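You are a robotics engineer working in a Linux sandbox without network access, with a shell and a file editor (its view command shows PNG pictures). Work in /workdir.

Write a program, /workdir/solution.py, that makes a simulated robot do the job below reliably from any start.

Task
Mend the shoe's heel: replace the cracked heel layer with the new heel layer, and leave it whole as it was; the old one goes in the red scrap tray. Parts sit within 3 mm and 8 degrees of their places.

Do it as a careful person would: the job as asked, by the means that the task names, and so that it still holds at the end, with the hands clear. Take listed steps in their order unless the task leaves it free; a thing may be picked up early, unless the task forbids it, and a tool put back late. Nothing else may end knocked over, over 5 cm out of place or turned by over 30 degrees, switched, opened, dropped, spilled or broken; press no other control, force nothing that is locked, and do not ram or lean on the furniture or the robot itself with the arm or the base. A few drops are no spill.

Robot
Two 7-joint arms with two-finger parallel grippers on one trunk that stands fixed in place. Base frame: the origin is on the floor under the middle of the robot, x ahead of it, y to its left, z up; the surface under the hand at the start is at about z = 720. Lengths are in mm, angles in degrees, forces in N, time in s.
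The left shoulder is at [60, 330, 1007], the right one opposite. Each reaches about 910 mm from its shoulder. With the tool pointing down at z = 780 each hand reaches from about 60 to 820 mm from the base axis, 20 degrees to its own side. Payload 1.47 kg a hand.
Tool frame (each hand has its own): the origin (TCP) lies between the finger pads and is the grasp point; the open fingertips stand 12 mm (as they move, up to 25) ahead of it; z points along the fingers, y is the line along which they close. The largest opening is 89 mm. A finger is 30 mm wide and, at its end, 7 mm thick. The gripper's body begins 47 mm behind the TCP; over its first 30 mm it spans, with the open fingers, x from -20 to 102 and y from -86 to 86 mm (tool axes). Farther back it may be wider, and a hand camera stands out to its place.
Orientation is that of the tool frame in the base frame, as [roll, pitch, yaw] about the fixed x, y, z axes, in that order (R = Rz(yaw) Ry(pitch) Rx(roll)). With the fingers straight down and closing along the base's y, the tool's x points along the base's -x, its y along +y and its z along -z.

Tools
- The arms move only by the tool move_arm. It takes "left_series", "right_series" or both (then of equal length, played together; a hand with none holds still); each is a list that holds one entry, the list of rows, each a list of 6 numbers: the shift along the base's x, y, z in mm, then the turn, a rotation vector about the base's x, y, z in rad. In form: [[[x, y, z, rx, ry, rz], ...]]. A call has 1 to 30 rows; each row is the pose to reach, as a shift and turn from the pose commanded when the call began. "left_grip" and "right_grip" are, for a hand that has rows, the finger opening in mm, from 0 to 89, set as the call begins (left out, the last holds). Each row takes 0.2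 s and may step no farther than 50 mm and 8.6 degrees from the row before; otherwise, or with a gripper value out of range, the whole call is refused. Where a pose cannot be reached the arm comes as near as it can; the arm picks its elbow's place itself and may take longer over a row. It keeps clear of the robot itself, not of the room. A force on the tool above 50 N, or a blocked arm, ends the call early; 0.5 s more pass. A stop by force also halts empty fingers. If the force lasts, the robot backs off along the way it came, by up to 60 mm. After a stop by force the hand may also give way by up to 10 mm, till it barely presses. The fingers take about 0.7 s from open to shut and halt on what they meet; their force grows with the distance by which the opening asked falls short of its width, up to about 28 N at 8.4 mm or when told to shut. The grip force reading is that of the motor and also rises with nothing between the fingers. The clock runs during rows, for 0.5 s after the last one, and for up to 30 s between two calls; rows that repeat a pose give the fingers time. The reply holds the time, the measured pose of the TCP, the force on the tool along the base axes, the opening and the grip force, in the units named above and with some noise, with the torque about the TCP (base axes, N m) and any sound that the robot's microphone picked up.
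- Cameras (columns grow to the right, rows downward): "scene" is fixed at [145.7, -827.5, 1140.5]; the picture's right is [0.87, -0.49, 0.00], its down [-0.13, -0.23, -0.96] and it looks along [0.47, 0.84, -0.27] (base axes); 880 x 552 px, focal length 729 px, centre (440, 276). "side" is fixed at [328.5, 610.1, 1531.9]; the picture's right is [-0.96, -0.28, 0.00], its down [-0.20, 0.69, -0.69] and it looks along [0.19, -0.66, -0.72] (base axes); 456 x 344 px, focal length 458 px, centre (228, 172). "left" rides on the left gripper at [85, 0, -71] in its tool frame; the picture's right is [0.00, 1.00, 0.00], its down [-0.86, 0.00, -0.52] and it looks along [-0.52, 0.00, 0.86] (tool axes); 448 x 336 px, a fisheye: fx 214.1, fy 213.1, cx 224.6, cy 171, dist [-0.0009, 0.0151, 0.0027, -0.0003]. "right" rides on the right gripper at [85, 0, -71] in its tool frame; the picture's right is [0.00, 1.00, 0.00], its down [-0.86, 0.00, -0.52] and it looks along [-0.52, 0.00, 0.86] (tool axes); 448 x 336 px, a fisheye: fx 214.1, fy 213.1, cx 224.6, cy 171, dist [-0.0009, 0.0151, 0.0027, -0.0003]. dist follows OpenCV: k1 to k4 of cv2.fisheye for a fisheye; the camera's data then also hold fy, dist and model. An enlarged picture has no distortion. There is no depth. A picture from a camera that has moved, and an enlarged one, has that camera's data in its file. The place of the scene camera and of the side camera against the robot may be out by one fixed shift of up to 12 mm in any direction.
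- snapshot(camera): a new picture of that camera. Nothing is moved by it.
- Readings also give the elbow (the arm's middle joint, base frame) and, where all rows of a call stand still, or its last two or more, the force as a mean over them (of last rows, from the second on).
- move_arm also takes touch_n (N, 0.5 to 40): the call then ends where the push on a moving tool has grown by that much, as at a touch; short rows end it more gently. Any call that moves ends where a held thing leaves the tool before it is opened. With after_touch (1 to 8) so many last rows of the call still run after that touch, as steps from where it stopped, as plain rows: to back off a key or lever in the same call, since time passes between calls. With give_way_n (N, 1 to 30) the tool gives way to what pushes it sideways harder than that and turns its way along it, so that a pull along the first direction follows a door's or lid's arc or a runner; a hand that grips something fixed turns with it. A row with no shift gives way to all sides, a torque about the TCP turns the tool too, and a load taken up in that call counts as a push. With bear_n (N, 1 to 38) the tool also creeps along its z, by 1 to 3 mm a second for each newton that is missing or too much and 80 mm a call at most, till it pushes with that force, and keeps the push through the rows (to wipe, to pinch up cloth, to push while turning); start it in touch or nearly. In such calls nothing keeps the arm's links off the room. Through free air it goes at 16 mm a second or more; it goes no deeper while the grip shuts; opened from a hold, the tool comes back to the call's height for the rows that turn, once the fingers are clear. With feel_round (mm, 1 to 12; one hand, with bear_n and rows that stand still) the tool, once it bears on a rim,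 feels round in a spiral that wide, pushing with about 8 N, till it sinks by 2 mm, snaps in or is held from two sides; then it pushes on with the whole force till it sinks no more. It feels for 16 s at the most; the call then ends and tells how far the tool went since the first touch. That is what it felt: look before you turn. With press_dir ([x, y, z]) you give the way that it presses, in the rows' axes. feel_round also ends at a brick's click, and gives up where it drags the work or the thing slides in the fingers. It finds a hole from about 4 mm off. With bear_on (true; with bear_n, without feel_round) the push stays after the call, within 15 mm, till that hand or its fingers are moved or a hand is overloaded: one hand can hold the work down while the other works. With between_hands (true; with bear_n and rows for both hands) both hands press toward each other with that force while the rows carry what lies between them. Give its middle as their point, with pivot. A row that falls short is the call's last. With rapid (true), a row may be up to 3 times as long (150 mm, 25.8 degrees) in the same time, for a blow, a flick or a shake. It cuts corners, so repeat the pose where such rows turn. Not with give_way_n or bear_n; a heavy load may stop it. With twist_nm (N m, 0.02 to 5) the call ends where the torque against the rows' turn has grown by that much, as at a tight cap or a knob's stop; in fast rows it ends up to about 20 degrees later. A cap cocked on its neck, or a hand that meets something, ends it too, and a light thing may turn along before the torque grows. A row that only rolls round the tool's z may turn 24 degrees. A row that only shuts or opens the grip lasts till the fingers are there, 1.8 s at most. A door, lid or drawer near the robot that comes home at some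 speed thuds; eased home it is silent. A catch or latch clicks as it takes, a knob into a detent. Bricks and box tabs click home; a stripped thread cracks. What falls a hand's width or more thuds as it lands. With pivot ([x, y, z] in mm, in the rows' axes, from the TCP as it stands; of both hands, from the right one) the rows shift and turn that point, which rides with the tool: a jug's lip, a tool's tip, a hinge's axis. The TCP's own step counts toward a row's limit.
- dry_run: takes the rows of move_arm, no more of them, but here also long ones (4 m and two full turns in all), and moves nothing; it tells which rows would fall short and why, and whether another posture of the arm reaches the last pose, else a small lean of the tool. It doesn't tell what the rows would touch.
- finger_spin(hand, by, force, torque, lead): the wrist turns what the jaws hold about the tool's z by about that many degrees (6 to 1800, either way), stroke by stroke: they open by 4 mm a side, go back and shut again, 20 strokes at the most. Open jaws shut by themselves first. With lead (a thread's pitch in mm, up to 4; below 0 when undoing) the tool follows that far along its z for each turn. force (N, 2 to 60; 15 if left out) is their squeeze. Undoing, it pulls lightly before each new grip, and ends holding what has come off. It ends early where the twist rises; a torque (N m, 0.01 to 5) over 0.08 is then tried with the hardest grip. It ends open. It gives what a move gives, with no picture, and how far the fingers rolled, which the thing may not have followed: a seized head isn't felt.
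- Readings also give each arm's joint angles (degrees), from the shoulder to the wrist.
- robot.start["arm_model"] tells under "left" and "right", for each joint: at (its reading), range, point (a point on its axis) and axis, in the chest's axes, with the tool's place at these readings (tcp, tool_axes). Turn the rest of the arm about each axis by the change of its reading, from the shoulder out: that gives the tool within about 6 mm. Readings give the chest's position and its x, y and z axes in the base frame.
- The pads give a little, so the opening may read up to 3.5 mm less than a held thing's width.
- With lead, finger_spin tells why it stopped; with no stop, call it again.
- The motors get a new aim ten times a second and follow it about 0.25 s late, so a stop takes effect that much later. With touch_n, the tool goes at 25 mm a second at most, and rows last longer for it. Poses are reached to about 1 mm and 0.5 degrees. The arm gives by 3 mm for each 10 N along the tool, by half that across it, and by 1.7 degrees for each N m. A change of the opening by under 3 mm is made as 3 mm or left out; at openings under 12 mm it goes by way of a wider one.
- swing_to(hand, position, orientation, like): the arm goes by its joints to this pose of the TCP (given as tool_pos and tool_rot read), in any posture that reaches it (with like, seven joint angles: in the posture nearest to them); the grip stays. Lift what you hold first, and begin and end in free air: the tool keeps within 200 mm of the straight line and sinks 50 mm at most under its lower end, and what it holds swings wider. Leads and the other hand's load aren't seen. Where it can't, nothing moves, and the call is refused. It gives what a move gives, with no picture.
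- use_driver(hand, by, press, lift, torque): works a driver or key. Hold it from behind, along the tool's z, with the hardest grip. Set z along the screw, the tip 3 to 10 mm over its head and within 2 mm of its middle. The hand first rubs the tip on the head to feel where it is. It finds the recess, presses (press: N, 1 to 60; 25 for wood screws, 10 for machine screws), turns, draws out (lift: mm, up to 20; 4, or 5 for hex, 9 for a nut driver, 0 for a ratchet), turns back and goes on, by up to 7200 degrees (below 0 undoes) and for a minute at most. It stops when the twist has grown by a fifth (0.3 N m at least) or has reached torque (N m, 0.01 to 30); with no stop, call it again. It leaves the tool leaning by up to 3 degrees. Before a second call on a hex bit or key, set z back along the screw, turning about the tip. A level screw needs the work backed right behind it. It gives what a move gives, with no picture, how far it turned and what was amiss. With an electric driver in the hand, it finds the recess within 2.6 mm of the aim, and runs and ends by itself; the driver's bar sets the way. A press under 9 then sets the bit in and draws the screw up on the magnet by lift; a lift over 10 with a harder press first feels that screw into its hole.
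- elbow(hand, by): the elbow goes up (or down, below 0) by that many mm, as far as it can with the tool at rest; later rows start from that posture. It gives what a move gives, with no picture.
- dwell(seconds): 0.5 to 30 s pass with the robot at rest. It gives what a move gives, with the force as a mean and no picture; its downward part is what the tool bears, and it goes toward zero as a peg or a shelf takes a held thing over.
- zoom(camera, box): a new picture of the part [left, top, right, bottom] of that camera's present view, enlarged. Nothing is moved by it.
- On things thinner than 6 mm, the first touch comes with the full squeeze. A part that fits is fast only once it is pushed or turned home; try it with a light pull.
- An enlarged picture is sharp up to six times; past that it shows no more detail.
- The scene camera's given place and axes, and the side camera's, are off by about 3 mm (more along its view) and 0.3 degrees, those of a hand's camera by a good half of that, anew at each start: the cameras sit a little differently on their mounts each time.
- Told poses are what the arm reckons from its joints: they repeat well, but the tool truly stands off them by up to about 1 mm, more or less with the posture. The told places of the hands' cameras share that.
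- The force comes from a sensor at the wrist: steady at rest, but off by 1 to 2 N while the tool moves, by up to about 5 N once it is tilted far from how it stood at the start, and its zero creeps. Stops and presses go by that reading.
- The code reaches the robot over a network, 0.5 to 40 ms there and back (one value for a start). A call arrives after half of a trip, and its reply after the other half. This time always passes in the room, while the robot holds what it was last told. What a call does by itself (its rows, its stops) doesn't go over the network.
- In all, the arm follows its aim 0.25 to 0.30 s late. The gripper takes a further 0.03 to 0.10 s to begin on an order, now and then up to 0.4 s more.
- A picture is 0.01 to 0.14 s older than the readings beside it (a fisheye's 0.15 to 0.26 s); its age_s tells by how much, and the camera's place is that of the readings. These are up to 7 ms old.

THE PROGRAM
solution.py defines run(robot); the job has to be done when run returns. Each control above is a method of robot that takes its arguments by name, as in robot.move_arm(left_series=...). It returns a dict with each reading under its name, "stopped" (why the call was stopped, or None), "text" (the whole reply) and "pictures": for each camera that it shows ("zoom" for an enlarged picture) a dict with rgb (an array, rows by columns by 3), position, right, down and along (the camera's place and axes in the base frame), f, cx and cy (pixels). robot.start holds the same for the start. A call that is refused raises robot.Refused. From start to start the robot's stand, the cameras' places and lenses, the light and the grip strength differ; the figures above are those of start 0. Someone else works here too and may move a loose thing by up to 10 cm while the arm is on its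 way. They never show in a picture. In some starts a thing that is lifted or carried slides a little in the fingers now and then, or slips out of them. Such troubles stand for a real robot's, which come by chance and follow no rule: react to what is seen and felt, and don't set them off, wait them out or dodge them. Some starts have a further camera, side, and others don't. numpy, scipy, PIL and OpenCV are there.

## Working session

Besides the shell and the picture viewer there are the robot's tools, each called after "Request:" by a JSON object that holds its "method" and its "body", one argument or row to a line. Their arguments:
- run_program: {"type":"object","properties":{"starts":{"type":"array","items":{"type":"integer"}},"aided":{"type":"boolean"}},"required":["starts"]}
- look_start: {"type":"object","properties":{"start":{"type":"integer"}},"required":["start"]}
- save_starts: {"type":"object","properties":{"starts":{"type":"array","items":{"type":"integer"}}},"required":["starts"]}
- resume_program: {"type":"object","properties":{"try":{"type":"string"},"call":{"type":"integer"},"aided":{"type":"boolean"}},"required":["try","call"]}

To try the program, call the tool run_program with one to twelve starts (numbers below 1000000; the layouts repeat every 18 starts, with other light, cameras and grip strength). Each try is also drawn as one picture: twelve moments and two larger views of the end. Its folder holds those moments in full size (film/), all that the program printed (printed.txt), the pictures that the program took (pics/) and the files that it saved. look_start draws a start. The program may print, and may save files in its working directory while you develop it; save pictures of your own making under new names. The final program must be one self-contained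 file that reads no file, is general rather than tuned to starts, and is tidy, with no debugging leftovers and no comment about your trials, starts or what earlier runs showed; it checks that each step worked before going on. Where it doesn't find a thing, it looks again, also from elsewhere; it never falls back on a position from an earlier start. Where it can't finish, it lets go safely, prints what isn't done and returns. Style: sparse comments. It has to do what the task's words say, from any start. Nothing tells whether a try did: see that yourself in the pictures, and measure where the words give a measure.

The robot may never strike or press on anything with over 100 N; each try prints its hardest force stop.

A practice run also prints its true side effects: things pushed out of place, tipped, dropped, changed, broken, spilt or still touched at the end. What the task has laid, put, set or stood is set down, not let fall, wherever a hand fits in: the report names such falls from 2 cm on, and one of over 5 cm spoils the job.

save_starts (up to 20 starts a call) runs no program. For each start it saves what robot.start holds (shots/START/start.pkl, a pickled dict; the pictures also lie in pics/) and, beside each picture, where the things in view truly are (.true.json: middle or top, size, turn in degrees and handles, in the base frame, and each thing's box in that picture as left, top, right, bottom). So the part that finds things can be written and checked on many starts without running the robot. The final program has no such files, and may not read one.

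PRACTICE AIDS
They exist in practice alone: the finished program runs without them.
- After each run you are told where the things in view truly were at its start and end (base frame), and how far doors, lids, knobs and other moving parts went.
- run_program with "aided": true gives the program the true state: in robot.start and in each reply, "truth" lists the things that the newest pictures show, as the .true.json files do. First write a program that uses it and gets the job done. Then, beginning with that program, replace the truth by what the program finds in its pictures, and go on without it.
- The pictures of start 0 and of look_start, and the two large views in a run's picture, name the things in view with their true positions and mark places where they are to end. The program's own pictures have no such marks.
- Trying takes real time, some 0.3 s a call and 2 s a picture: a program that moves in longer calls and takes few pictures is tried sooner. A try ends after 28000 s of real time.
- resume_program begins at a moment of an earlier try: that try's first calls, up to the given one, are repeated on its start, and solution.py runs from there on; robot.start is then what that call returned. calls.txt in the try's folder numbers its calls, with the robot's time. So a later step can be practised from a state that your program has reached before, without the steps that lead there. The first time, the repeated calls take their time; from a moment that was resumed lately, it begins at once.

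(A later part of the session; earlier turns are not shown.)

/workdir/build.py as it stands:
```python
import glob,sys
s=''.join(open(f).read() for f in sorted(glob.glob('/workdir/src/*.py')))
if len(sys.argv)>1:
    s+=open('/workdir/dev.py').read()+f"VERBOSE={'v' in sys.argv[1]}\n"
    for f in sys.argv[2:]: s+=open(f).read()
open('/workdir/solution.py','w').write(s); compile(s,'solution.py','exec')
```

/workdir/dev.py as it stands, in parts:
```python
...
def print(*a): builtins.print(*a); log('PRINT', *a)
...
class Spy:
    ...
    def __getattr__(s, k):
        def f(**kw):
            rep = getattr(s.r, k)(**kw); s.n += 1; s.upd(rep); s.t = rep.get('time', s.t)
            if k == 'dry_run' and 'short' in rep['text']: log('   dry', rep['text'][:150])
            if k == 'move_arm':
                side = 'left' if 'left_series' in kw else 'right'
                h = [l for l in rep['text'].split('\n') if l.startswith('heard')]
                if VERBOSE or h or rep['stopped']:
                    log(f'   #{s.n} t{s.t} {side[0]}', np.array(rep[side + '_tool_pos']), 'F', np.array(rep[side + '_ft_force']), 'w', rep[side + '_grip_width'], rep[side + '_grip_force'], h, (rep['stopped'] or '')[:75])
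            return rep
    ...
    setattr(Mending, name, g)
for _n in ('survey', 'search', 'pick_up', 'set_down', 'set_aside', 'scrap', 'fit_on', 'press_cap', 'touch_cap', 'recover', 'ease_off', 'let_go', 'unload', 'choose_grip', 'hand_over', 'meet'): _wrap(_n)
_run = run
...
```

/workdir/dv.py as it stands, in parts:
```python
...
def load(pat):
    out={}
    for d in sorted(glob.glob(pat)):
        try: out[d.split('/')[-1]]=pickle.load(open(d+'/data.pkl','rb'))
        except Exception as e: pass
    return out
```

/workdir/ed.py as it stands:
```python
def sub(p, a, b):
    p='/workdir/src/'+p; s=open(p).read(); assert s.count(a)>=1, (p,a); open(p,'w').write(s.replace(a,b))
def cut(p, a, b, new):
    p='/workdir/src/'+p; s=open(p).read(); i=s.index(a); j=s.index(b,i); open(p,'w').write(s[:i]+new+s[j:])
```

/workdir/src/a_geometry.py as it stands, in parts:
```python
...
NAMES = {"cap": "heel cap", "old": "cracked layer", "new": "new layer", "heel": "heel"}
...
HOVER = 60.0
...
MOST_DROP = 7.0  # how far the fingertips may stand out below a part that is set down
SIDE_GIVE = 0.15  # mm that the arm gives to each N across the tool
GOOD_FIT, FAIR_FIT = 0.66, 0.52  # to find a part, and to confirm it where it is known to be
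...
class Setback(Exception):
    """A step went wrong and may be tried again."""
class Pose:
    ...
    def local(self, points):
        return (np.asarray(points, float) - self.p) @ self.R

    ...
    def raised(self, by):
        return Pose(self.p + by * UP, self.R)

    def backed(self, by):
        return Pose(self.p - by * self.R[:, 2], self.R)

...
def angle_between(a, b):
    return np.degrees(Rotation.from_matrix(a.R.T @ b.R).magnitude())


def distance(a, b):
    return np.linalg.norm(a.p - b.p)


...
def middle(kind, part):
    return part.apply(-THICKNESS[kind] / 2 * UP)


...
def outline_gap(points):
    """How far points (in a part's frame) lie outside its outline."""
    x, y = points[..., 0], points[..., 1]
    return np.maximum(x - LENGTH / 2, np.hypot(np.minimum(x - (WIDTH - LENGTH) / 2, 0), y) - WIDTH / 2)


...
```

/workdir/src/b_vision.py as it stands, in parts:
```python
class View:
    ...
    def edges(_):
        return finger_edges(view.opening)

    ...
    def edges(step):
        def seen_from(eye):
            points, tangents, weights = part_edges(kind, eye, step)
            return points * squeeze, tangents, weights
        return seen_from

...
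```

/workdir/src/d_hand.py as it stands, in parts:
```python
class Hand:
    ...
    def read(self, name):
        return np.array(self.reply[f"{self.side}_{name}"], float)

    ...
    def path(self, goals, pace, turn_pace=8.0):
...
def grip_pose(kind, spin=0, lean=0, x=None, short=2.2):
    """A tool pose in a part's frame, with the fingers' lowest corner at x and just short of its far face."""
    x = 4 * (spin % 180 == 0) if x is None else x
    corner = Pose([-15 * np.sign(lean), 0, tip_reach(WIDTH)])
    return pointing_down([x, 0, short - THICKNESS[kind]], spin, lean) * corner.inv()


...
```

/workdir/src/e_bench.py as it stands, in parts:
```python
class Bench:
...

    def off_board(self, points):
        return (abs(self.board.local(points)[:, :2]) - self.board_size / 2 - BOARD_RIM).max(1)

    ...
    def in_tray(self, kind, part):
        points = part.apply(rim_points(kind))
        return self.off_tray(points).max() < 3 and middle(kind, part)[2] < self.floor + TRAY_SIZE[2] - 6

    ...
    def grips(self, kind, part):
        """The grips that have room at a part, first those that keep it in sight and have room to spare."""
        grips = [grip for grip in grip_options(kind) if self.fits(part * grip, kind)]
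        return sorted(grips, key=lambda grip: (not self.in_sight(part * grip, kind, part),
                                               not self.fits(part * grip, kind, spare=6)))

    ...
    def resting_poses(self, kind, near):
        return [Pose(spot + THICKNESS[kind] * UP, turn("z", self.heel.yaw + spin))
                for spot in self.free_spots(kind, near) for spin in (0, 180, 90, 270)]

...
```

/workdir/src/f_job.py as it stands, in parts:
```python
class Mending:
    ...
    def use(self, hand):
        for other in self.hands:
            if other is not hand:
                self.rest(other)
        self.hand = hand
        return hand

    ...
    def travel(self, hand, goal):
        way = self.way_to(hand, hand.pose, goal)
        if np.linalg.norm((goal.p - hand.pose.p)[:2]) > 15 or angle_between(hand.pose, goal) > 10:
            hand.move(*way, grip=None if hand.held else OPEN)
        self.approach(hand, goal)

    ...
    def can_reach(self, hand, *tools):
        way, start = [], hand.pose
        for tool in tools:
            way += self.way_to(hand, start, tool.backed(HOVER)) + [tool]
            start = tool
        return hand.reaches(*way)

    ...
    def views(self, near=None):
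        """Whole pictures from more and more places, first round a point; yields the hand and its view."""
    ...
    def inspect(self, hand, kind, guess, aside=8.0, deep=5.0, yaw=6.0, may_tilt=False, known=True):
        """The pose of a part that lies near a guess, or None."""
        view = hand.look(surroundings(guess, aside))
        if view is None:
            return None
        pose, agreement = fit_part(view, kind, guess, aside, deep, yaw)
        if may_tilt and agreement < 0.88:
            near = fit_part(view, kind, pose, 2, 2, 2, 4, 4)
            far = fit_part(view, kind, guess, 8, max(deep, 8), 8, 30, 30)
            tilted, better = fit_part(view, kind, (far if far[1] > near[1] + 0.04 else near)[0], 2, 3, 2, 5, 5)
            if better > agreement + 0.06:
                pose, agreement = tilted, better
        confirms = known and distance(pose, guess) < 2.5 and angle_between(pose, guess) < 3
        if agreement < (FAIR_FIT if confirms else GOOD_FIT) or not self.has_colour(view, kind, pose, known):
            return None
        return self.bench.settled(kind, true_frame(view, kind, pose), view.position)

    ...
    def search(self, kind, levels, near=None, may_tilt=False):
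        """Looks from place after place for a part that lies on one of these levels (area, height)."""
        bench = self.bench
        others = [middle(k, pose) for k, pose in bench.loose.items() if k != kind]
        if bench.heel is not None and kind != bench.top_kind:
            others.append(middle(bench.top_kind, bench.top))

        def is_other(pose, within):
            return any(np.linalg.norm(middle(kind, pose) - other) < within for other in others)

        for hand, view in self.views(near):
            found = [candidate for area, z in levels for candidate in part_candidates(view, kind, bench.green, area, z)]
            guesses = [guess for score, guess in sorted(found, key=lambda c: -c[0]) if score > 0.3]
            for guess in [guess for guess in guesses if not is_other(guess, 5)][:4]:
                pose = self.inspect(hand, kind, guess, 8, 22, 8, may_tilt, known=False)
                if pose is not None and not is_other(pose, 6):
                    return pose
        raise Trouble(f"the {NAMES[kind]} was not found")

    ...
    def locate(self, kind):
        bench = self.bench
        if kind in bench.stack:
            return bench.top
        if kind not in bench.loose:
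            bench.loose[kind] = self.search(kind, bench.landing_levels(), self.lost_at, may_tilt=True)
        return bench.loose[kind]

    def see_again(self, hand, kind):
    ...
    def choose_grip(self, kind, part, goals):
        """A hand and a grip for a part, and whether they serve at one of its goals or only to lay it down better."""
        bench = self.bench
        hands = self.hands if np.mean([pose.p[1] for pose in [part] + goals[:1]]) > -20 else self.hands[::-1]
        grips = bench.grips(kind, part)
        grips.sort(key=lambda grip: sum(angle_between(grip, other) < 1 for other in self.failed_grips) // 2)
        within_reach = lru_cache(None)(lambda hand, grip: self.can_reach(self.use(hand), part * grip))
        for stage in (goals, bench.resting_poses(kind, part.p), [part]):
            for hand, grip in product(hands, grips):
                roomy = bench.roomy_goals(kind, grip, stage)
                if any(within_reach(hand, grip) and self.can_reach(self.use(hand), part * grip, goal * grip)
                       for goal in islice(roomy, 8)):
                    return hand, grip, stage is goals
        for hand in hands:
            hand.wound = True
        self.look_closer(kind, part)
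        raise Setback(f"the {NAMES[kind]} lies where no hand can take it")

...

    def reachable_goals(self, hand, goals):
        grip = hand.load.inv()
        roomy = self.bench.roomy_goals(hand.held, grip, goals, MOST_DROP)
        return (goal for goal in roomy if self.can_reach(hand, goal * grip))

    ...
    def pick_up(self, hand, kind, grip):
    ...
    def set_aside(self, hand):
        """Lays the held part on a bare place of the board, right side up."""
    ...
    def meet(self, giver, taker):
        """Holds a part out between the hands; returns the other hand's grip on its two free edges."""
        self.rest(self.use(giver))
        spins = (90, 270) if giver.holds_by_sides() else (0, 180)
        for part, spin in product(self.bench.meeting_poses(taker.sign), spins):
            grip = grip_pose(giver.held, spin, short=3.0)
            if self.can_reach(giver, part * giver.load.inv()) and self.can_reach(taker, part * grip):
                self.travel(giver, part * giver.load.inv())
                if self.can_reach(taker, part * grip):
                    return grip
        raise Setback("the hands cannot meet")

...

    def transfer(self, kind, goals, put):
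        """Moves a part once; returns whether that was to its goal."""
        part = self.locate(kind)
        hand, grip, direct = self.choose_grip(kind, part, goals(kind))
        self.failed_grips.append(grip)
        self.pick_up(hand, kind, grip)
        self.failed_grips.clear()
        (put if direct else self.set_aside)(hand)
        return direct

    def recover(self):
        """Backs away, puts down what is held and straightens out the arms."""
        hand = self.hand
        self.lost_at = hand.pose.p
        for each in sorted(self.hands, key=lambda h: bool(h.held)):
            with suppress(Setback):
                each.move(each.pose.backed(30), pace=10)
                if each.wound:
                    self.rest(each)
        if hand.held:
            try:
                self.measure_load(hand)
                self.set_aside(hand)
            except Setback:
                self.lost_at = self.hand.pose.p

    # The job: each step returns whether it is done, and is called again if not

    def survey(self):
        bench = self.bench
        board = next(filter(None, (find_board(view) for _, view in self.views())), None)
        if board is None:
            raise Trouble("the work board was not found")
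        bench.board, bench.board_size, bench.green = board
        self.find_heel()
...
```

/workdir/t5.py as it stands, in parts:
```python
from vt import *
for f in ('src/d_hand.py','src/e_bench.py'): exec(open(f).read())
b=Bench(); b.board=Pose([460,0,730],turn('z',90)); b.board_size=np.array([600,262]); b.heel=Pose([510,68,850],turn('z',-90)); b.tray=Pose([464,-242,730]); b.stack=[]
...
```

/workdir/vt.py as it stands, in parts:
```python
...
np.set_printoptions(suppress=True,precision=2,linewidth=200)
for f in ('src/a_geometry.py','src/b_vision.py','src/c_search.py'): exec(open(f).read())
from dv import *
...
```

View /workdir/runs/035_start71/film.png

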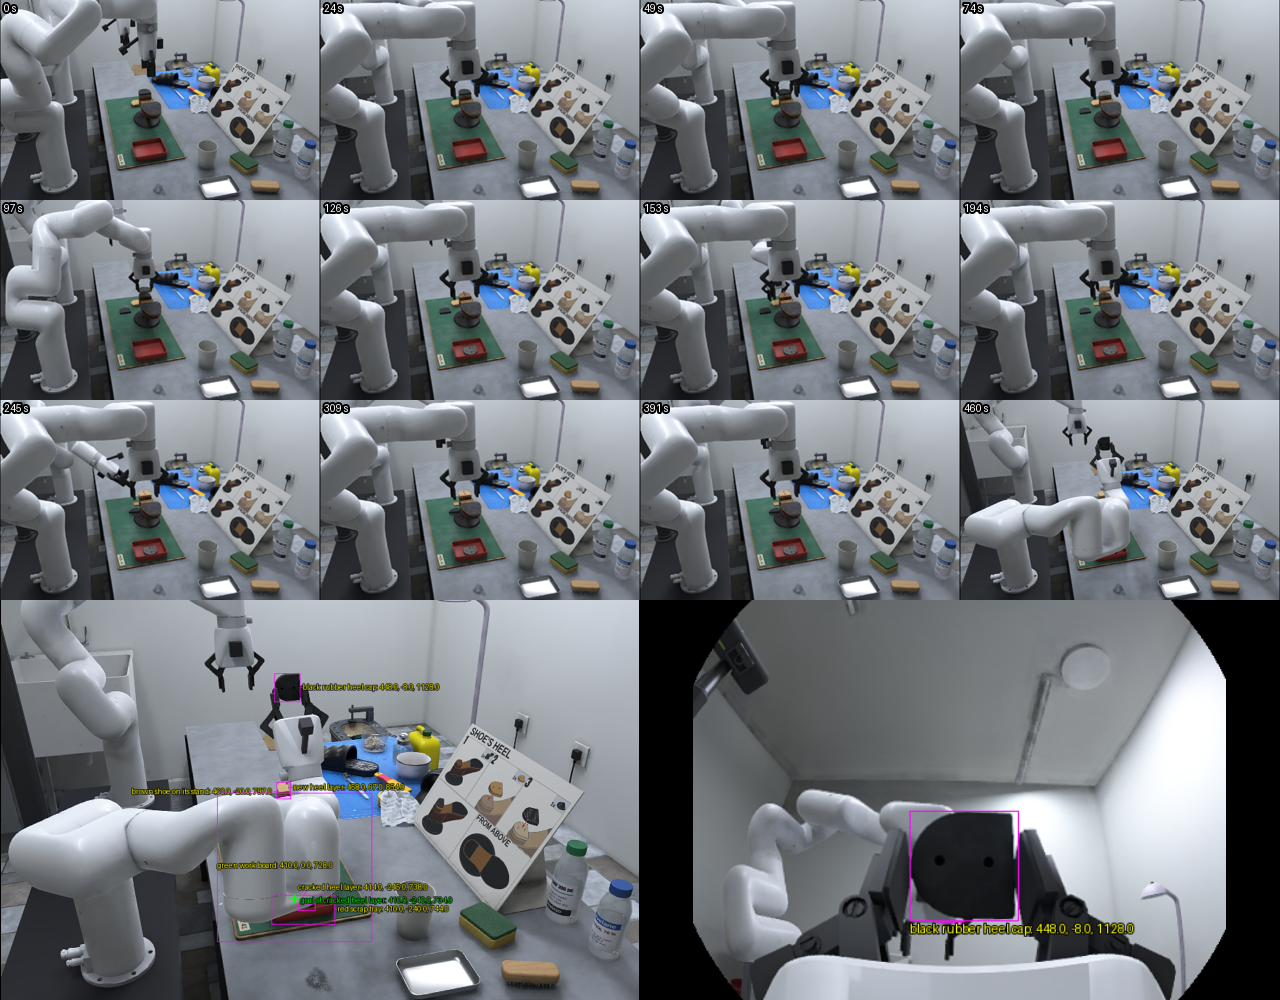

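```bash
cd /workdir; cat > /tmp/e.py <<'EOF'
import sys; sys.path.insert(0,'/workdir')
from ed import *
sub('e_bench.py','''    def off_board(self, points):
''','''    def occupied(self, kind, part, within):
        """Whether a pose puts a part where another one, or the heel, is known to be."""
        centre = middle(kind, part)
        if self.heel is not None and kind != self.top_kind:
            p = self.heel.local(centre)
            if outline_gap(p) < 0 and -40 < p[2] < self.stack_height:
                return True
        return any(np.linalg.norm(centre - middle(k, pose)) < within for k, pose in self.loose.items() if k != kind)

    def off_board(self, points):
''')
cut('f_job.py','''        others = [middle(k, pose) for k, pose in bench.loose.items() if k != kind]
''','''        for hand, view in self.views(near):
            found =''','')
sub('f_job.py','not is_other(guess, 5)','not bench.occupied(kind, guess, 5)')
sub('f_job.py','not is_other(pose, 6)','not bench.occupied(kind, pose, 6)')
sub('f_job.py','''        grips = bench.grips(kind, part)
        grips.sort(key=lambda grip: sum(angle_between(grip, other) < 1 for other in self.failed_grips) // 2)
''','''        choices = [(hand, grip) for hand, grip in product(hands, bench.grips(kind, part))
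                   if sum(hand is h and angle_between(grip, g) < 1 for h, g in self.failed_grips) < 2]
''')
sub('f_job.py','''            for hand, grip in product(hands, grips):
''','''            for hand, grip in choices:
''')
sub('f_job.py','''        for hand in hands:
            hand.wound = True
''','''        self.failed_grips.clear()
        for hand in hands:
            hand.wound = True
''')
sub('f_job.py','self.failed_grips.append(grip)','self.failed_grips.append((hand, grip))')
sub('f_job.py','''            grip = grip_pose(giver.held, spin, short=3.0)
            if self.can_reach(giver, part * giver.load.inv()) and self.can_reach(taker, part * grip):
                self.travel(giver, part * giver.load.inv())
''','''            tool, grip = part * giver.load.inv(), grip_pose(giver.held, spin, short=3.0)
            if tool.tilt > 82 and self.can_reach(giver, tool) and self.can_reach(taker, part * grip):
                self.travel(giver, tool)
''')
sub('f_job.py','''        """Holds a part out between the hands; returns the other hand's grip on its two free edges."""''','''        """Holds a part out between the hands, never from below; returns the other hand's grip on its free edges."""''')
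s=open('/workdir/dev.py').read()
s=s.replace("""            if k == 'move_arm':
""","""            for l in rep.get('text', '').split('\\n'):
                if 'leant' in l: print('LEANT', s.n, l)
            if k == 'move_arm':
""")
open('/workdir/dev.py','w').write(s)
EOF
python3 /tmp/e.py; sed -n '/def search/,/raise Trouble/p' src/f_job.py; awk 'length>120{print FILENAME": "FNR": "length}' src/*.py; python3 build.py q x_drop.py
```

```text
    def search(self, kind, levels, near=None, may_tilt=False):
        """Looks from place after place for a part that lies on one of these levels (area, height)."""
        bench = self.bench
        for hand, view in self.views(near):
            found = [candidate for area, z in levels for candidate in part_candidates(view, kind, bench.green, area, z)]
            guesses = [guess for score, guess in sorted(found, key=lambda c: -c[0]) if score > 0.3]
            for guess in [guess for guess in guesses if not bench.occupied(kind, guess, 5)][:4]:
                pose = self.inspect(hand, kind, guess, 8, 22, 8, may_tilt, known=False)
                if pose is not None and not bench.occupied(kind, pose, 6):
                    return pose
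        raise Trouble(f"the {NAMES[kind]} was not found")
```

Request:
{"method": "run_program", "body": {
  "starts": [71,72,73,74,75,76,77,78],
  "aided": true
}}

```text
start 71: the program ran to its end; ended at 447 s after 298 calls; force stops 0; side effects: none; picture: runs/036_start71/film.png
truly, at the start (base frame, mm): new heel layer middle [440.0, 201.0, 741.0], turned -82.0 degrees; black rubber heel cap middle [460.0, 68.0, 864.0], turned -90.0 degrees; cracked heel layer middle [460.0, 68.0, 854.0], turned -90.0 degrees; heel scrap top [410.0, -240.0, 734.0], turned -90.0 degrees; brown shoe on its stand middle [460.0, -20.0, 797.0], turned -90.0 degrees; red scrap tray middle [410.0, -240.0, 744.0], turned -90.0 degrees; green work board middle [410.0, 0.0, 728.0], turned -90.0 degrees; cream brush cup middle [610.0, -370.0, 768.0], turned -90.0 degrees
truly, at the end (base frame, mm): new heel layer middle [461.0, 67.0, 854.0], turned -90.0 degrees; black rubber heel cap middle [460.0, 68.0, 864.0], turned -90.0 degrees; cracked heel layer middle [412.0, -245.0, 738.0], turned -75.0 degrees; heel scrap top [410.0, -240.0, 734.0], turned -90.0 degrees; red scrap tray middle [410.0, -240.0, 744.0], turned -90.0 degrees; cream brush cup middle [610.0, -370.0, 768.0], turned -90.0 degrees; brown shoe on its stand middle [460.0, -20.0, 797.0], turned -90.0 degrees; steel dish for used swabs middle [600.0, -500.0, 729.0], turned -2.0 degrees
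Setback: injected drop.
Setback: it slipped out of the fingers.
Setback: it slipped out of the fingers.
Setback: injected drop.
The heel is mended.

start 72: the program ran to its end; ended at 656 s after 339 calls; force stops 0; side effects: heel old was dropped, not set down; cracked heel layer was let fall 15 cm into its place; picture: runs/036_start72/film.png
truly, at the start (base frame, mm): new heel layer middle [490.0, 201.0, 741.0], turned -82.0 degrees; black rubber heel cap middle [510.0, 68.0, 864.0], turned -90.0 degrees; cracked heel layer middle [510.0, 68.0, 854.0], turned -90.0 degrees; heel scrap top [460.0, -240.0, 734.0], turned -90.0 degrees; brown shoe on its stand middle [510.0, -20.0, 797.0], turned -90.0 degrees; red scrap tray middle [460.0, -240.0, 744.0], turned -90.0 degrees; green work board middle [460.0, 0.0, 728.0], turned -90.0 degrees; cream brush cup middle [660.0, -370.0, 768.0], turned -90.0 degrees
truly, at the end (base frame, mm): new heel layer middle [490.0, 201.0, 741.0], turned -82.0 degrees; black rubber heel cap middle [410.0, 130.0, 735.0], turned -90.0 degrees; cracked heel layer middle [409.0, 63.0, 734.0], turned -91.0 degrees; heel scrap top [460.0, -240.0, 734.0], turned -90.0 degrees; red scrap tray middle [460.0, -240.0, 744.0], turned -90.0 degrees; cream brush cup middle [660.0, -370.0, 768.0], turned -90.0 degrees; brown shoe on its stand middle [510.0, -20.0, 797.0], turned -90.0 degrees
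Setback: injected drop.
Setback: injected drop.
Setback: the cracked layer lies where no hand can take it.
Setback: the cracked layer lies where no hand can take it.
Setback: the cracked layer lies where no hand can take it.
Setback: the cracked layer lies where no hand can take it.
Setback: the cracked layer lies where no hand can take it.
Setback: the cracked layer lies where no hand can take it.
Setback: the cracked layer lies where no hand can take it.
Setback: the cracked layer lies where no hand can take it.
Setback: the cracked layer lies where no hand can take it.
Setback: the cracked layer lies where no hand can take it.
Setback: the cracked layer lies where no hand can take it.
Stopped: the step kept going wrong. Not done: put the cracked layer in the scrap tray; fit the new layer; press the cap home.

start 73: the program ran to its end; ended at 295 s after 216 calls; force stops 0; side effects: none; picture: runs/036_start73/film.png
truly, at the start (base frame, mm): new heel layer middle [490.0, 251.0, 741.0], turned -82.0 degrees; black rubber heel cap middle [510.0, 118.0, 864.0], turned -90.0 degrees; cracked heel layer middle [510.0, 118.0, 854.0], turned -90.0 degrees; heel scrap top [460.0, -190.0, 734.0], turned -90.0 degrees; brown shoe on its stand middle [510.0, 30.0, 797.0], turned -90.0 degrees; red scrap tray middle [460.0, -190.0, 744.0], turned -90.0 degrees
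truly, at the end (base frame, mm): new heel layer middle [510.0, 118.0, 854.0], turned -90.0 degrees; black rubber heel cap middle [510.0, 118.0, 864.0], turned -90.0 degrees; cracked heel layer middle [462.0, -193.0, 738.0], turned -135.0 degrees; heel scrap top [460.0, -190.0, 734.0], turned -90.0 degrees; red scrap tray middle [460.0, -190.0, 744.0], turned -90.0 degrees; cream brush cup middle [660.0, -320.0, 768.0], turned -90.0 degrees; brown shoe on its stand middle [510.0, 30.0, 797.0], turned -90.0 degrees; steel dish for used swabs middle [650.0, -450.0, 729.0], turned -2.0 degrees; green work board middle [460.0, 50.0, 728.0], turned -90.0 degrees
Setback: injected drop.
Setback: injected drop.
The heel is mended.

start 74: the program ran to its end; ended at 306 s after 234 calls; force stops 0; side effects: heel old was dropped, not set down; cracked heel layer was let fall 15 cm into its place; picture: runs/036_start74/film.png
truly, at the start (base frame, mm): new heel layer middle [440.0, 201.0, 741.0], turned -82.0 degrees; black rubber heel cap middle [460.0, 68.0, 864.0], turned -90.0 degrees; cracked heel layer middle [460.0, 68.0, 854.0], turned -90.0 degrees; heel scrap top [410.0, -240.0, 734.0], turned -90.0 degrees; brown shoe on its stand middle [460.0, -20.0, 797.0], turned -90.0 degrees; red scrap tray middle [410.0, -240.0, 744.0], turned -90.0 degrees; green work board middle [410.0, 0.0, 728.0], turned -90.0 degrees
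truly, at the end (base frame, mm): new heel layer middle [461.0, 67.0, 854.0], turned -90.0 degrees; black rubber heel cap middle [460.0, 68.0, 864.0], turned -90.0 degrees; cracked heel layer middle [392.0, -225.0, 738.0], turned -125.0 degrees; heel scrap top [410.0, -240.0, 734.0], turned -90.0 degrees; red scrap tray middle [410.0, -240.0, 744.0], turned -90.0 degrees; cream brush cup middle [610.0, -370.0, 768.0], turned -90.0 degrees; brown shoe on its stand middle [460.0, -20.0, 797.0], turned -90.0 degrees; steel dish for used swabs middle [600.0, -500.0, 729.0], turned -2.0 degrees
Setback: injected drop.
Setback: injected drop.
Setback: injected drop.
The heel is mended.

start 75: the program ran to its end; ended at 334 s after 238 calls; force stops 0; side effects: none; picture: runs/036_start75/film.png
truly, at the start (base frame, mm): new heel layer middle [490.0, 201.0, 741.0], turned -82.0 degrees; black rubber heel cap middle [510.0, 68.0, 864.0], turned -90.0 degrees; cracked heel layer middle [510.0, 68.0, 854.0], turned -90.0 degrees; heel scrap top [460.0, -240.0, 734.0], turned -90.0 degrees; brown shoe on its stand middle [510.0, -20.0, 797.0], turned -90.0 degrees; red scrap tray middle [460.0, -240.0, 744.0], turned -90.0 degrees; green work board middle [460.0, 0.0, 728.0], turned -90.0 degrees
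truly, at the end (base frame, mm): new heel layer middle [510.0, 67.0, 854.0], turned -90.0 degrees; black rubber heel cap middle [510.0, 68.0, 864.0], turned -90.0 degrees; cracked heel layer middle [464.0, -244.0, 738.0], turned -90.0 degrees; heel scrap top [460.0, -240.0, 734.0], turned -90.0 degrees; red scrap tray middle [460.0, -240.0, 744.0], turned -90.0 degrees; cream brush cup middle [660.0, -370.0, 768.0], turned -90.0 degrees; brown shoe on its stand middle [510.0, -20.0, 797.0], turned -90.0 degrees
Setback: injected drop.
Setback: injected drop.
Setback: injected drop.
The heel is mended.

start 76: the program ran to its end; ended at 344 s after 252 calls; force stops 0; side effects: none; picture: runs/036_start76/film.png
truly, at the start (base frame, mm): new heel layer middle [490.0, 251.0, 741.0], turned -82.0 degrees; black rubber heel cap middle [510.0, 118.0, 864.0], turned -90.0 degrees; cracked heel layer middle [510.0, 118.0, 854.0], turned -90.0 degrees; heel scrap top [460.0, -190.0, 734.0], turned -90.0 degrees; brown shoe on its stand middle [510.0, 30.0, 797.0], turned -90.0 degrees; red scrap tray middle [460.0, -190.0, 744.0], turned -90.0 degrees; green work board middle [460.0, 50.0, 728.0], turned -90.0 degrees
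truly, at the end (base frame, mm): new heel layer middle [510.0, 117.0, 854.0], turned -90.0 degrees; black rubber heel cap middle [510.0, 118.0, 864.0], turned -90.0 degrees; cracked heel layer middle [459.0, -192.0, 738.0], turned -90.0 degrees; heel scrap top [460.0, -190.0, 734.0], turned -90.0 degrees; red scrap tray middle [460.0, -190.0, 744.0], turned -90.0 degrees; cream brush cup middle [660.0, -320.0, 768.0], turned -90.0 degrees; brown shoe on its stand middle [510.0, 30.0, 797.0], turned -90.0 degrees; steel dish for used swabs middle [650.0, -450.0, 729.0], turned -2.0 degrees; green work board middle [460.0, 50.0, 728.0], turned -90.0 degrees
Setback: injected drop.
Setback: injected drop.
Setback: injected drop.
The heel is mended.

start 77: the program ran to its end; ended at 366 s after 271 calls; force stops 0; side effects: none; picture: runs/036_start77/film.png
truly, at the start (base frame, mm): new heel layer middle [440.0, 201.0, 741.0], turned -82.0 degrees; black rubber heel cap middle [460.0, 68.0, 864.0], turned -90.0 degrees; cracked heel layer middle [460.0, 68.0, 854.0], turned -90.0 degrees; heel scrap top [410.0, -240.0, 734.0], turned -90.0 degrees; brown shoe on its stand middle [460.0, -20.0, 797.0], turned -90.0 degrees; green work board middle [410.0, 0.0, 728.0], turned -90.0 degrees; red scrap tray middle [410.0, -240.0, 744.0], turned -90.0 degrees
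truly, at the end (base frame, mm): new heel layer middle [461.0, 67.0, 854.0], turned -90.0 degrees; black rubber heel cap middle [460.0, 68.0, 864.0], turned -90.0 degrees; cracked heel layer middle [414.0, -243.0, 738.0], turned -150.0 degrees; heel scrap top [410.0, -240.0, 734.0], turned -90.0 degrees; red scrap tray middle [410.0, -240.0, 744.0], turned -90.0 degrees; cream brush cup middle [610.0, -370.0, 768.0], turned -90.0 degrees; brown shoe on its stand middle [460.0, -20.0, 797.0], turned -90.0 degrees; steel dish for used swabs middle [600.0, -500.0, 729.0], turned -2.0 degrees
Setback: injected drop.
Setback: it slipped out of the fingers.
Setback: injected drop.
Setback: injected drop.
The heel is mended.

start 78: the program ran to its end; ended at 352 s after 253 calls; force stops 0; side effects: none; picture: runs/036_start78/film.png
truly, at the start (base frame, mm): new heel layer middle [490.0, 201.0, 741.0], turned -82.0 degrees; black rubber heel cap middle [510.0, 68.0, 864.0], turned -90.0 degrees; cracked heel layer middle [510.0, 68.0, 854.0], turned -90.0 degrees; heel scrap top [460.0, -240.0, 734.0], turned -90.0 degrees; brown shoe on its stand middle [510.0, -19.0, 797.0], turned -90.0 degrees; red scrap tray middle [460.0, -240.0, 744.0], turned -90.0 degrees; green work board middle [460.0, 0.0, 728.0], turned -90.0 degrees
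truly, at the end (base frame, mm): new heel layer middle [511.0, 68.0, 854.0], turned -90.0 degrees; black rubber heel cap middle [510.0, 68.0, 864.0], turned -90.0 degrees; cracked heel layer middle [462.0, -242.0, 738.0], turned -74.0 degrees; heel scrap top [460.0, -240.0, 734.0], turned -90.0 degrees; red scrap tray middle [460.0, -240.0, 744.0], turned -90.0 degrees; cream brush cup middle [660.0, -370.0, 768.0], turned -90.0 degrees; brown shoe on its stand middle [510.0, -20.0, 797.0], turned -90.0 degrees
Setback: injected drop.
Setback: it slipped out of the fingers.
Setback: it is not where it was.
Setback: injected drop.
The heel is mended.
```

```bash
cd /workdir; awk '/STEP 1/{f=1} f' runs/036_start72/log.txt | cut -c1-200 | head -70; grep -c LEANT runs/036*/log.txt
```

```text
STEP 1
choose_grip #123 t205.4 old [509.6  66.9 858.7] 
pick_up #125 t205.4 right old [ 4.   0.  15.6]
  fit old #127 ag 0.86 [510.3  67.  859.4] yaw -90.0 tilt 0.0 ERR [ 0.3 -1.   0.4] -0.0 truetilt 0 gap [1.6 0.8 4.5 5.4] 0.1s
  fit old #130 ag 0.78 [510.5  67.1 859.5] yaw -89.9 tilt 0.0 ERR [ 0.5 -0.9  0.5] 0.1 truetilt 0 gap [0.9 1.5 4.8 5.5] 0.1s
ease_off #132 t219.2 right 
  bear 1.5 0.2/0.0 0.1/0.0 -0.1/1.0 -0.3/3.0 -0.1/4.6 -> [510.4  62.6 879.2] [ 0.2  0.1 -0.1]
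scrap #137 t225.4 right
   dry right hand would fall short: row 19, 20, 21, 22 (row 19: joint 2, 7 at its end (1 is at the shoulder); short by 1.0 mm and 25.0 degrees; another postu
   #141 t228.7 r [410.4 -67.  908.1] F [ 0.  -0.3 -0.2] w 63.6 0.0 ['heard: thud'] 
INJ dropped old at [410.4 -67.  908.1] -> [409.0, 63.0, 734.0] -91.0 0
PRINT Setback: injected drop.
recover #143 t230.1
STEP 1
search #149 t237.0 old  
  fit old #153 ag 0.86 [409.3  64.4 734.8] yaw -90.9 tilt 0.0 ERR [ 0.3  1.4 -4.2] 0.1 truetilt 0 gap [2.1 0.2 4.3 5.4] 0.1s
  fit old #153 ag 0.88 [409.2  64.6 734.6] yaw -91.0 tilt 1.8 ERR [ 0.2  1.6 -4.4] -0.0 truetilt 0 gap [2.1 0.2 4.3 5.4] 0.1s
  fit old #153 ag 0.88 [409.   64.6 734.3] yaw -91.1 tilt 3.5 ERR [ 0.   1.6 -4.7] -0.1 truetilt 0 gap [2.1 0.2 4.3 5.4] 0.3s
  fit old #153 ag 0.88 [409.   64.6 734.4] yaw -91.1 tilt 2.9 ERR [ 0.   1.6 -4.6] -0.1 truetilt 0 gap [2.1 0.2 4.3 5.4] 0.1s
choose_grip #153 t239.3 old [408.6  63.8 738.7] 
  unwind right [ 64. -16. -19. 130.  -6.  66. -43.] -> [  81.  -21.  -48.  116.  -16.   79. -142.] [ 434.6 -160.1 1053.4]
   dry left hand would fall short: row 12, 13, 14, 15, 16 (row 12: joint 2, 7 at its end (1 is at the shoulder); short by 5.0 mm and 48.0 degrees; another po
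  fit old #161 ag 0.88 [409.7  62.  738.9] yaw -90.8 tilt 0.0 ERR [ 0.7 -1.  -0.1] 0.2 truetilt 0 gap [1.7 0.7 4.4 5.4] 0.1s
PRINT Setback: the cracked layer lies where no hand can take it.
recover #161 t257.6
  unwind left [ -3.   0.  42. 146. -32.  22.  67.] -> [  36.  -16.  -11.  116.   -3.   80. -154.] [ 428.1  176.  1074.6]
STEP 1
choose_grip #170 t278.1 old [409.6  62.  738.7] 
  unwind right [ 50. -28. -31. 136. -15.  69. -62.] -> [  81.  -21.  -48.  116.  -15.   79. -142.] [ 434.4 -159.6 1053.6]
   dry left hand would fall short: row 12, 13, 14, 15, 16 (row 12: joint 2, 7 at its end (1 is at the shoulder); short by 3.0 mm and 48.0 degrees; another po
  fit old #178 ag 0.87 [409.5  61.9 739. ] yaw -90.8 tilt 0.0 ERR [ 0.5 -1.1  0. ] 0.2 truetilt 0 gap [1.5 0.8 4.5 5.4] 0.1s
  fit old #178 ag 0.89 [409.6  61.9 738.7] yaw -90.9 tilt 1.2 ERR [ 0.6 -1.1 -0.3] 0.1 truetilt 0 gap [1.5 0.8 4.5 5.4] 0.1s
  fit old #178 ag 0.84 [407.8  62.2 739. ] yaw -90.0 tilt 5.7 ERR [-1.2 -0.8  0. ] 1.0 truetilt 0 gap [1.5 0.8 4.5 5.4] 0.3s
  fit old #178 ag 0.89 [409.6  61.9 738.7] yaw -90.9 tilt 1.3 ERR [ 0.6 -1.1 -0.3] 0.1 truetilt 0 gap [1.5 0.8 4.5 5.4] 0.1s
PRINT Setback: the cracked layer lies where no hand can take it.
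recover #178 t295.1
  unwind left [ -1.   1.  40. 146. -31.  23.  67.] -> [  34.  -16.  -10.  115.   -3.   80. -155.] [ 427.7  176.1 1074.5]
STEP 1
choose_grip #187 t316.2 old [409.4  62.  738.7] 
  unwind right [ 50. -28. -31. 136. -15.  69. -62.] -> [  80.  -21.  -48.  116.  -15.   79. -142.] [ 434.6 -159.6 1053.5]
   dry left hand would fall short: row 12, 13, 14, 15, 16 (row 12: joint 2, 7 at its end (1 is at the shoulder); short by 4.0 mm and 48.0 degrees; another po
  fit old #195 ag 0.87 [409.5  62.  738.7] yaw -90.8 tilt 0.0 ERR [ 0.5 -1.  -0.3] 0.2 truetilt 0 gap [1.5 0.8 4.5 5.4] 0.1s
  fit old #195 ag 0.89 [409.6  62.1 738.5] yaw -90.9 tilt 1.0 ERR [ 0.6 -0.9 -0.5] 0.1 truetilt 0 gap [1.5 0.9 4.5 5.4] 0.1s
  fit old #195 ag 0.85 [407.8  62.3 738.7] yaw -90.0 tilt 5.7 ERR [-1.2 -0.7 -0.3] 1.0 truetilt 0 gap [1.5 0.8 4.5 5.4] 0.3s
  fit old #195 ag 0.89 [409.6  62.1 738.5] yaw -90.9 tilt 1.0 ERR [ 0.6 -0.9 -0.5] 0.1 truetilt 0 gap [1.5 0.9 4.5 5.4] 0.1s
PRINT Setback: the cracked layer lies where no hand can take it.
recover #195 t333.4
  unwind left [  1.   1.  39. 146. -32.  22.  68.] -> [  34.  -16.  -10.  115.   -3.   80. -154.] [ 428.3  175.8 1074. ]
STEP 1
choose_grip #204 t354.2 old [409.5  62.  738.7] 
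  unwind right [ 51. -28. -32. 136. -15.  69. -62.] -> [  80.  -20.  -47.  116.  -15.   79. -142.] [ 434.4 -159.8 1053.5]
   dry left hand would fall short: row 12, 13, 14, 15, 16 (row 12: joint 2, 7 at its end (1 is at the shoulder); short by 3.0 mm and 49.0 degrees; another po
  fit old #212 ag 0.89 [409.5  62.1 739. ] yaw -90.8 tilt 0.0 ERR [ 0.5 -0.9  0. ] 0.2 truetilt 0 gap [1.5 0.9 4.5 5.4] 0.2s
PRINT Setback: the cracked layer lies where no hand can take it.
recover #212 t371.5
  unwind left [  0.   1.  39. 146. -32.  22.  68.] -> [  35.  -16.  -10.  116.   -3.   80. -155.] [ 427.5  176.1 1073.8]
STEP 1
choose_grip #222 t393.0 old [409.4  62.1 738.7] 
  unwind right [ 51. -28. -31. 136. -15.  69. -62.] -> [  81.  -21.  -48.  116.  -16.   79. -142.] [ 434.1 -160.  1053.8]
   dry left hand would fall short: row 12, 13, 14, 15, 16 (row 12: joint 2, 7 at its end (1 is at the shoulder); short by 4.0 mm and 49.0 degrees; another po
  fit old #230 ag 0.86 [409.4  61.8 739.1] yaw -90.8 tilt 0.0 ERR [ 0.4 -1.2  0.1] 0.2 truetilt 0 gap [1.4 0.9 4.5 5.4] 0.1s
  fit old #230 ag 0.89 [409.5  61.8 738.8] yaw -91.0 tilt 1.4 ERR [ 0.5 -1.2 -0.2] 0.0 truetilt 0 gap [1.4 1.  4.5 5.4] 0.1s
  fit old #230 ag 0.84 [407.7  62.1 739.1] yaw -90.1 tilt 5.7 ERR [-1.3 -0.9  0.1] 0.9 truetilt 0 gap [1.4 0.9 4.5 5.4] 0.3s
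  fit old #230 ag 0.89 [409.5  61.8 738.8] yaw -90.9 tilt 1.4 ERR [ 0.5 -1.2 -0.2] 0.1 truetilt 0 gap [1.4 1.  4.5 5.4] 0.1s
PRINT Setback: the cracked layer lies where no hand can take it.
recover #230 t410.2
  unwind left [  1.   1.  38. 146. -32.  22.  67.] -> [  34.  -16.  -10.  115.   -3.   80. -155.] [ 427.4  175.9 1074.3]
STEP 1
choose_grip #239 t430.9 old [409.2  61.8 738.7] 
  unwind right [ 51. -28. -32. 136. -16.  69. -61.] -> [  80.  -20.  -47.  116.  -15.   79. -142.] [ 434.9 -159.6 1053.3]
runs/036_start71/log.txt:0
runs/036_start72/log.txt:0
runs/036_start73/log.txt:0
runs/036_start74/log.txt:0
runs/036_start75/log.txt:0
runs/036_start76/log.txt:0
runs/036_start77/log.txt:0
runs/036_start78/log.txt:0
```

View /workdir/runs/036_start72/film.png

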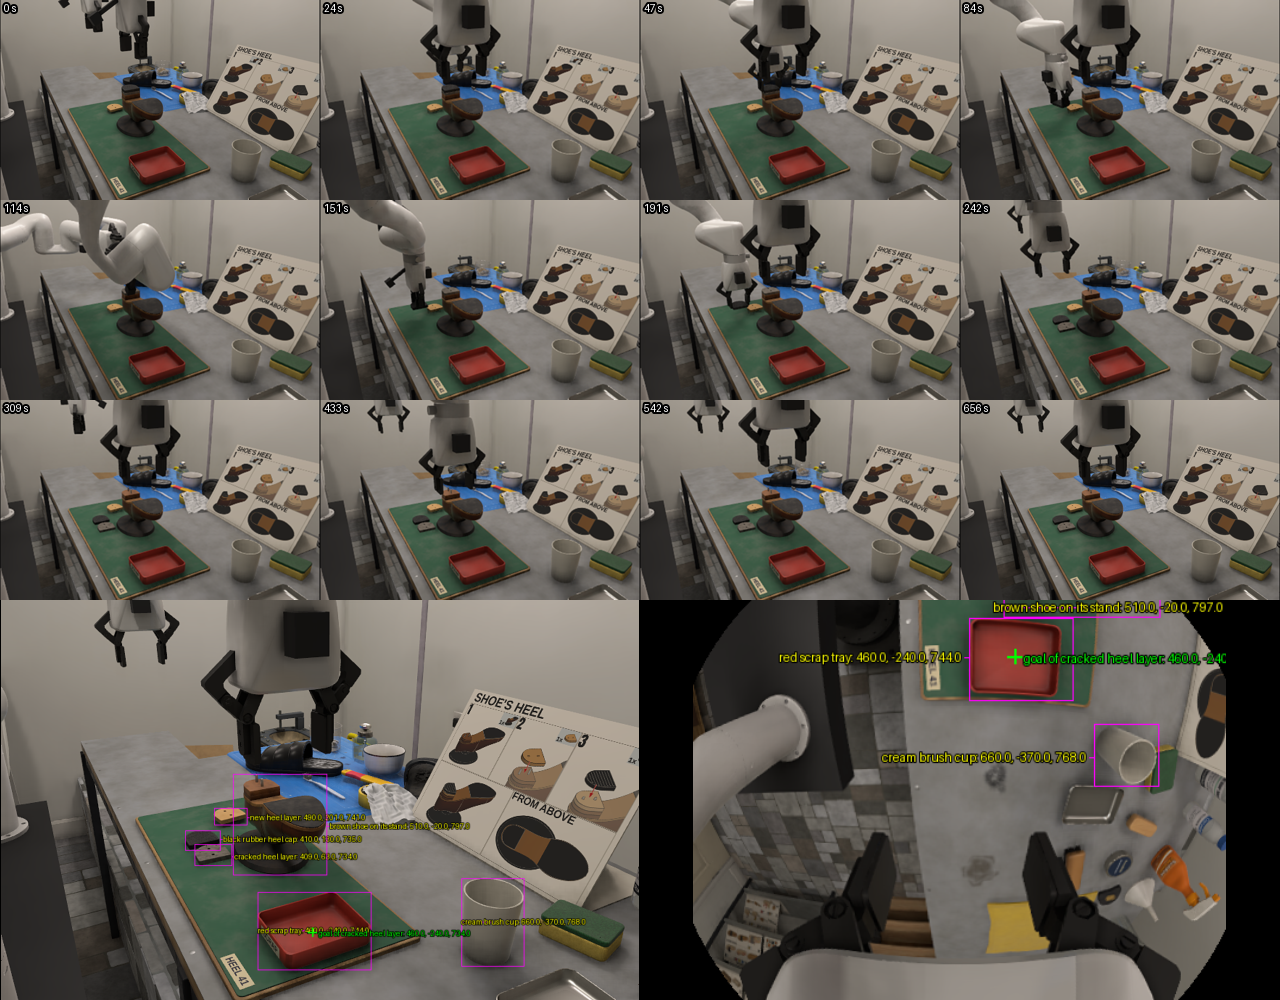

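```bash
cd /workdir; cat > /tmp/e.py <<'EOF'
import sys; sys.path.insert(0,'/workdir')
from ed import *
cut('f_job.py','''        self.failed_grips.clear()
        for hand in hands:
''','''    def reachable_goals''','''        return None

''')
sub('f_job.py','''        """A hand and a grip for a part, and whether they serve at one of its goals or only to lay it down better."""''',
'''        """A hand, a grip, and whether they serve at one of the goals or only to lay the part down better; or None."""''')
cut('f_job.py','''    def transfer(self, kind, goals, put):
''','''    def recover(self):''','''    def transfer(self, kind, goals, put):
        """Moves a part once; returns whether that was to its goal."""
        part = self.locate(kind)
        choice = self.choose_grip(kind, part, goals(kind))
        if choice is None:
            self.failed_grips.clear()
            self.make_room(kind, part)
            raise Setback(f"no hand could get at the {NAMES[kind]}")
        hand, grip, direct = choice
        self.failed_grips.append((hand, grip))
        self.pick_up(hand, kind, grip)
        self.failed_grips.clear()
        (put if direct else self.set_aside)(hand)
        return direct

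    def make_room(self, kind, part):
        """Takes away a part that crowds this one; if there is none, measures this one anew from close by."""
        bench = self.bench
        for other, pose in list(bench.loose.items()):
            if other != kind and distance(pose, part) < CROWDED and not bench.in_tray(other, pose):
                choice = self.choose_grip(other, pose, bench.resting_poses(other, pose.p))
                if choice is not None:
                    self.pick_up(choice[0], other, choice[1])
                    return self.set_aside(choice[0])
        for hand in self.hands:
            hand.wound = True
        lifted = part.raised(25)
        for hand, grip in product(self.hands, bench.grips(kind, lifted)[:10]):
            if self.can_reach(self.use(hand), lifted * grip):
                self.travel(hand, (lifted * grip).backed(HOVER / 3))
                return self.see_again(hand, kind)
        bench.loose.pop(kind, None)

''')
sub('a_geometry.py','''SIDE_GIVE = ''','''CROWDED = 78.0  # parts with their middles closer than this may leave no room for a finger
SIDE_GIVE = ''')
EOF
python3 /tmp/e.py; sed -n '/def choose_grip/,/def reachable_goals/p' src/f_job.py; awk 'length>120{print FILENAME": "FNR": "length}' src/*.py; sed -i "s/'hand_over', 'meet')/'hand_over', 'meet', 'make_room')/" dev.py; python3 build.py q x_drop.py
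```

```text
    def choose_grip(self, kind, part, goals):
        """A hand, a grip, and whether they serve at one of the goals or only to lay the part down better; or None."""
        bench = self.bench
        hands = self.hands if np.mean([pose.p[1] for pose in [part] + goals[:1]]) > -20 else self.hands[::-1]
        choices = [(hand, grip) for hand, grip in product(hands, bench.grips(kind, part))
                   if sum(hand is h and angle_between(grip, g) < 1 for h, g in self.failed_grips) < 2]
        within_reach = lru_cache(None)(lambda hand, grip: self.can_reach(self.use(hand), part * grip))
        for stage in (goals, bench.resting_poses(kind, part.p), [part]):
            for hand, grip in choices:
                roomy = bench.roomy_goals(kind, grip, stage)
                if any(within_reach(hand, grip) and self.can_reach(self.use(hand), part * grip, goal * grip)
                       for goal in islice(roomy, 8)):
                    return hand, grip, stage is goals
        return None

    def reachable_goals(self, hand, goals):
```

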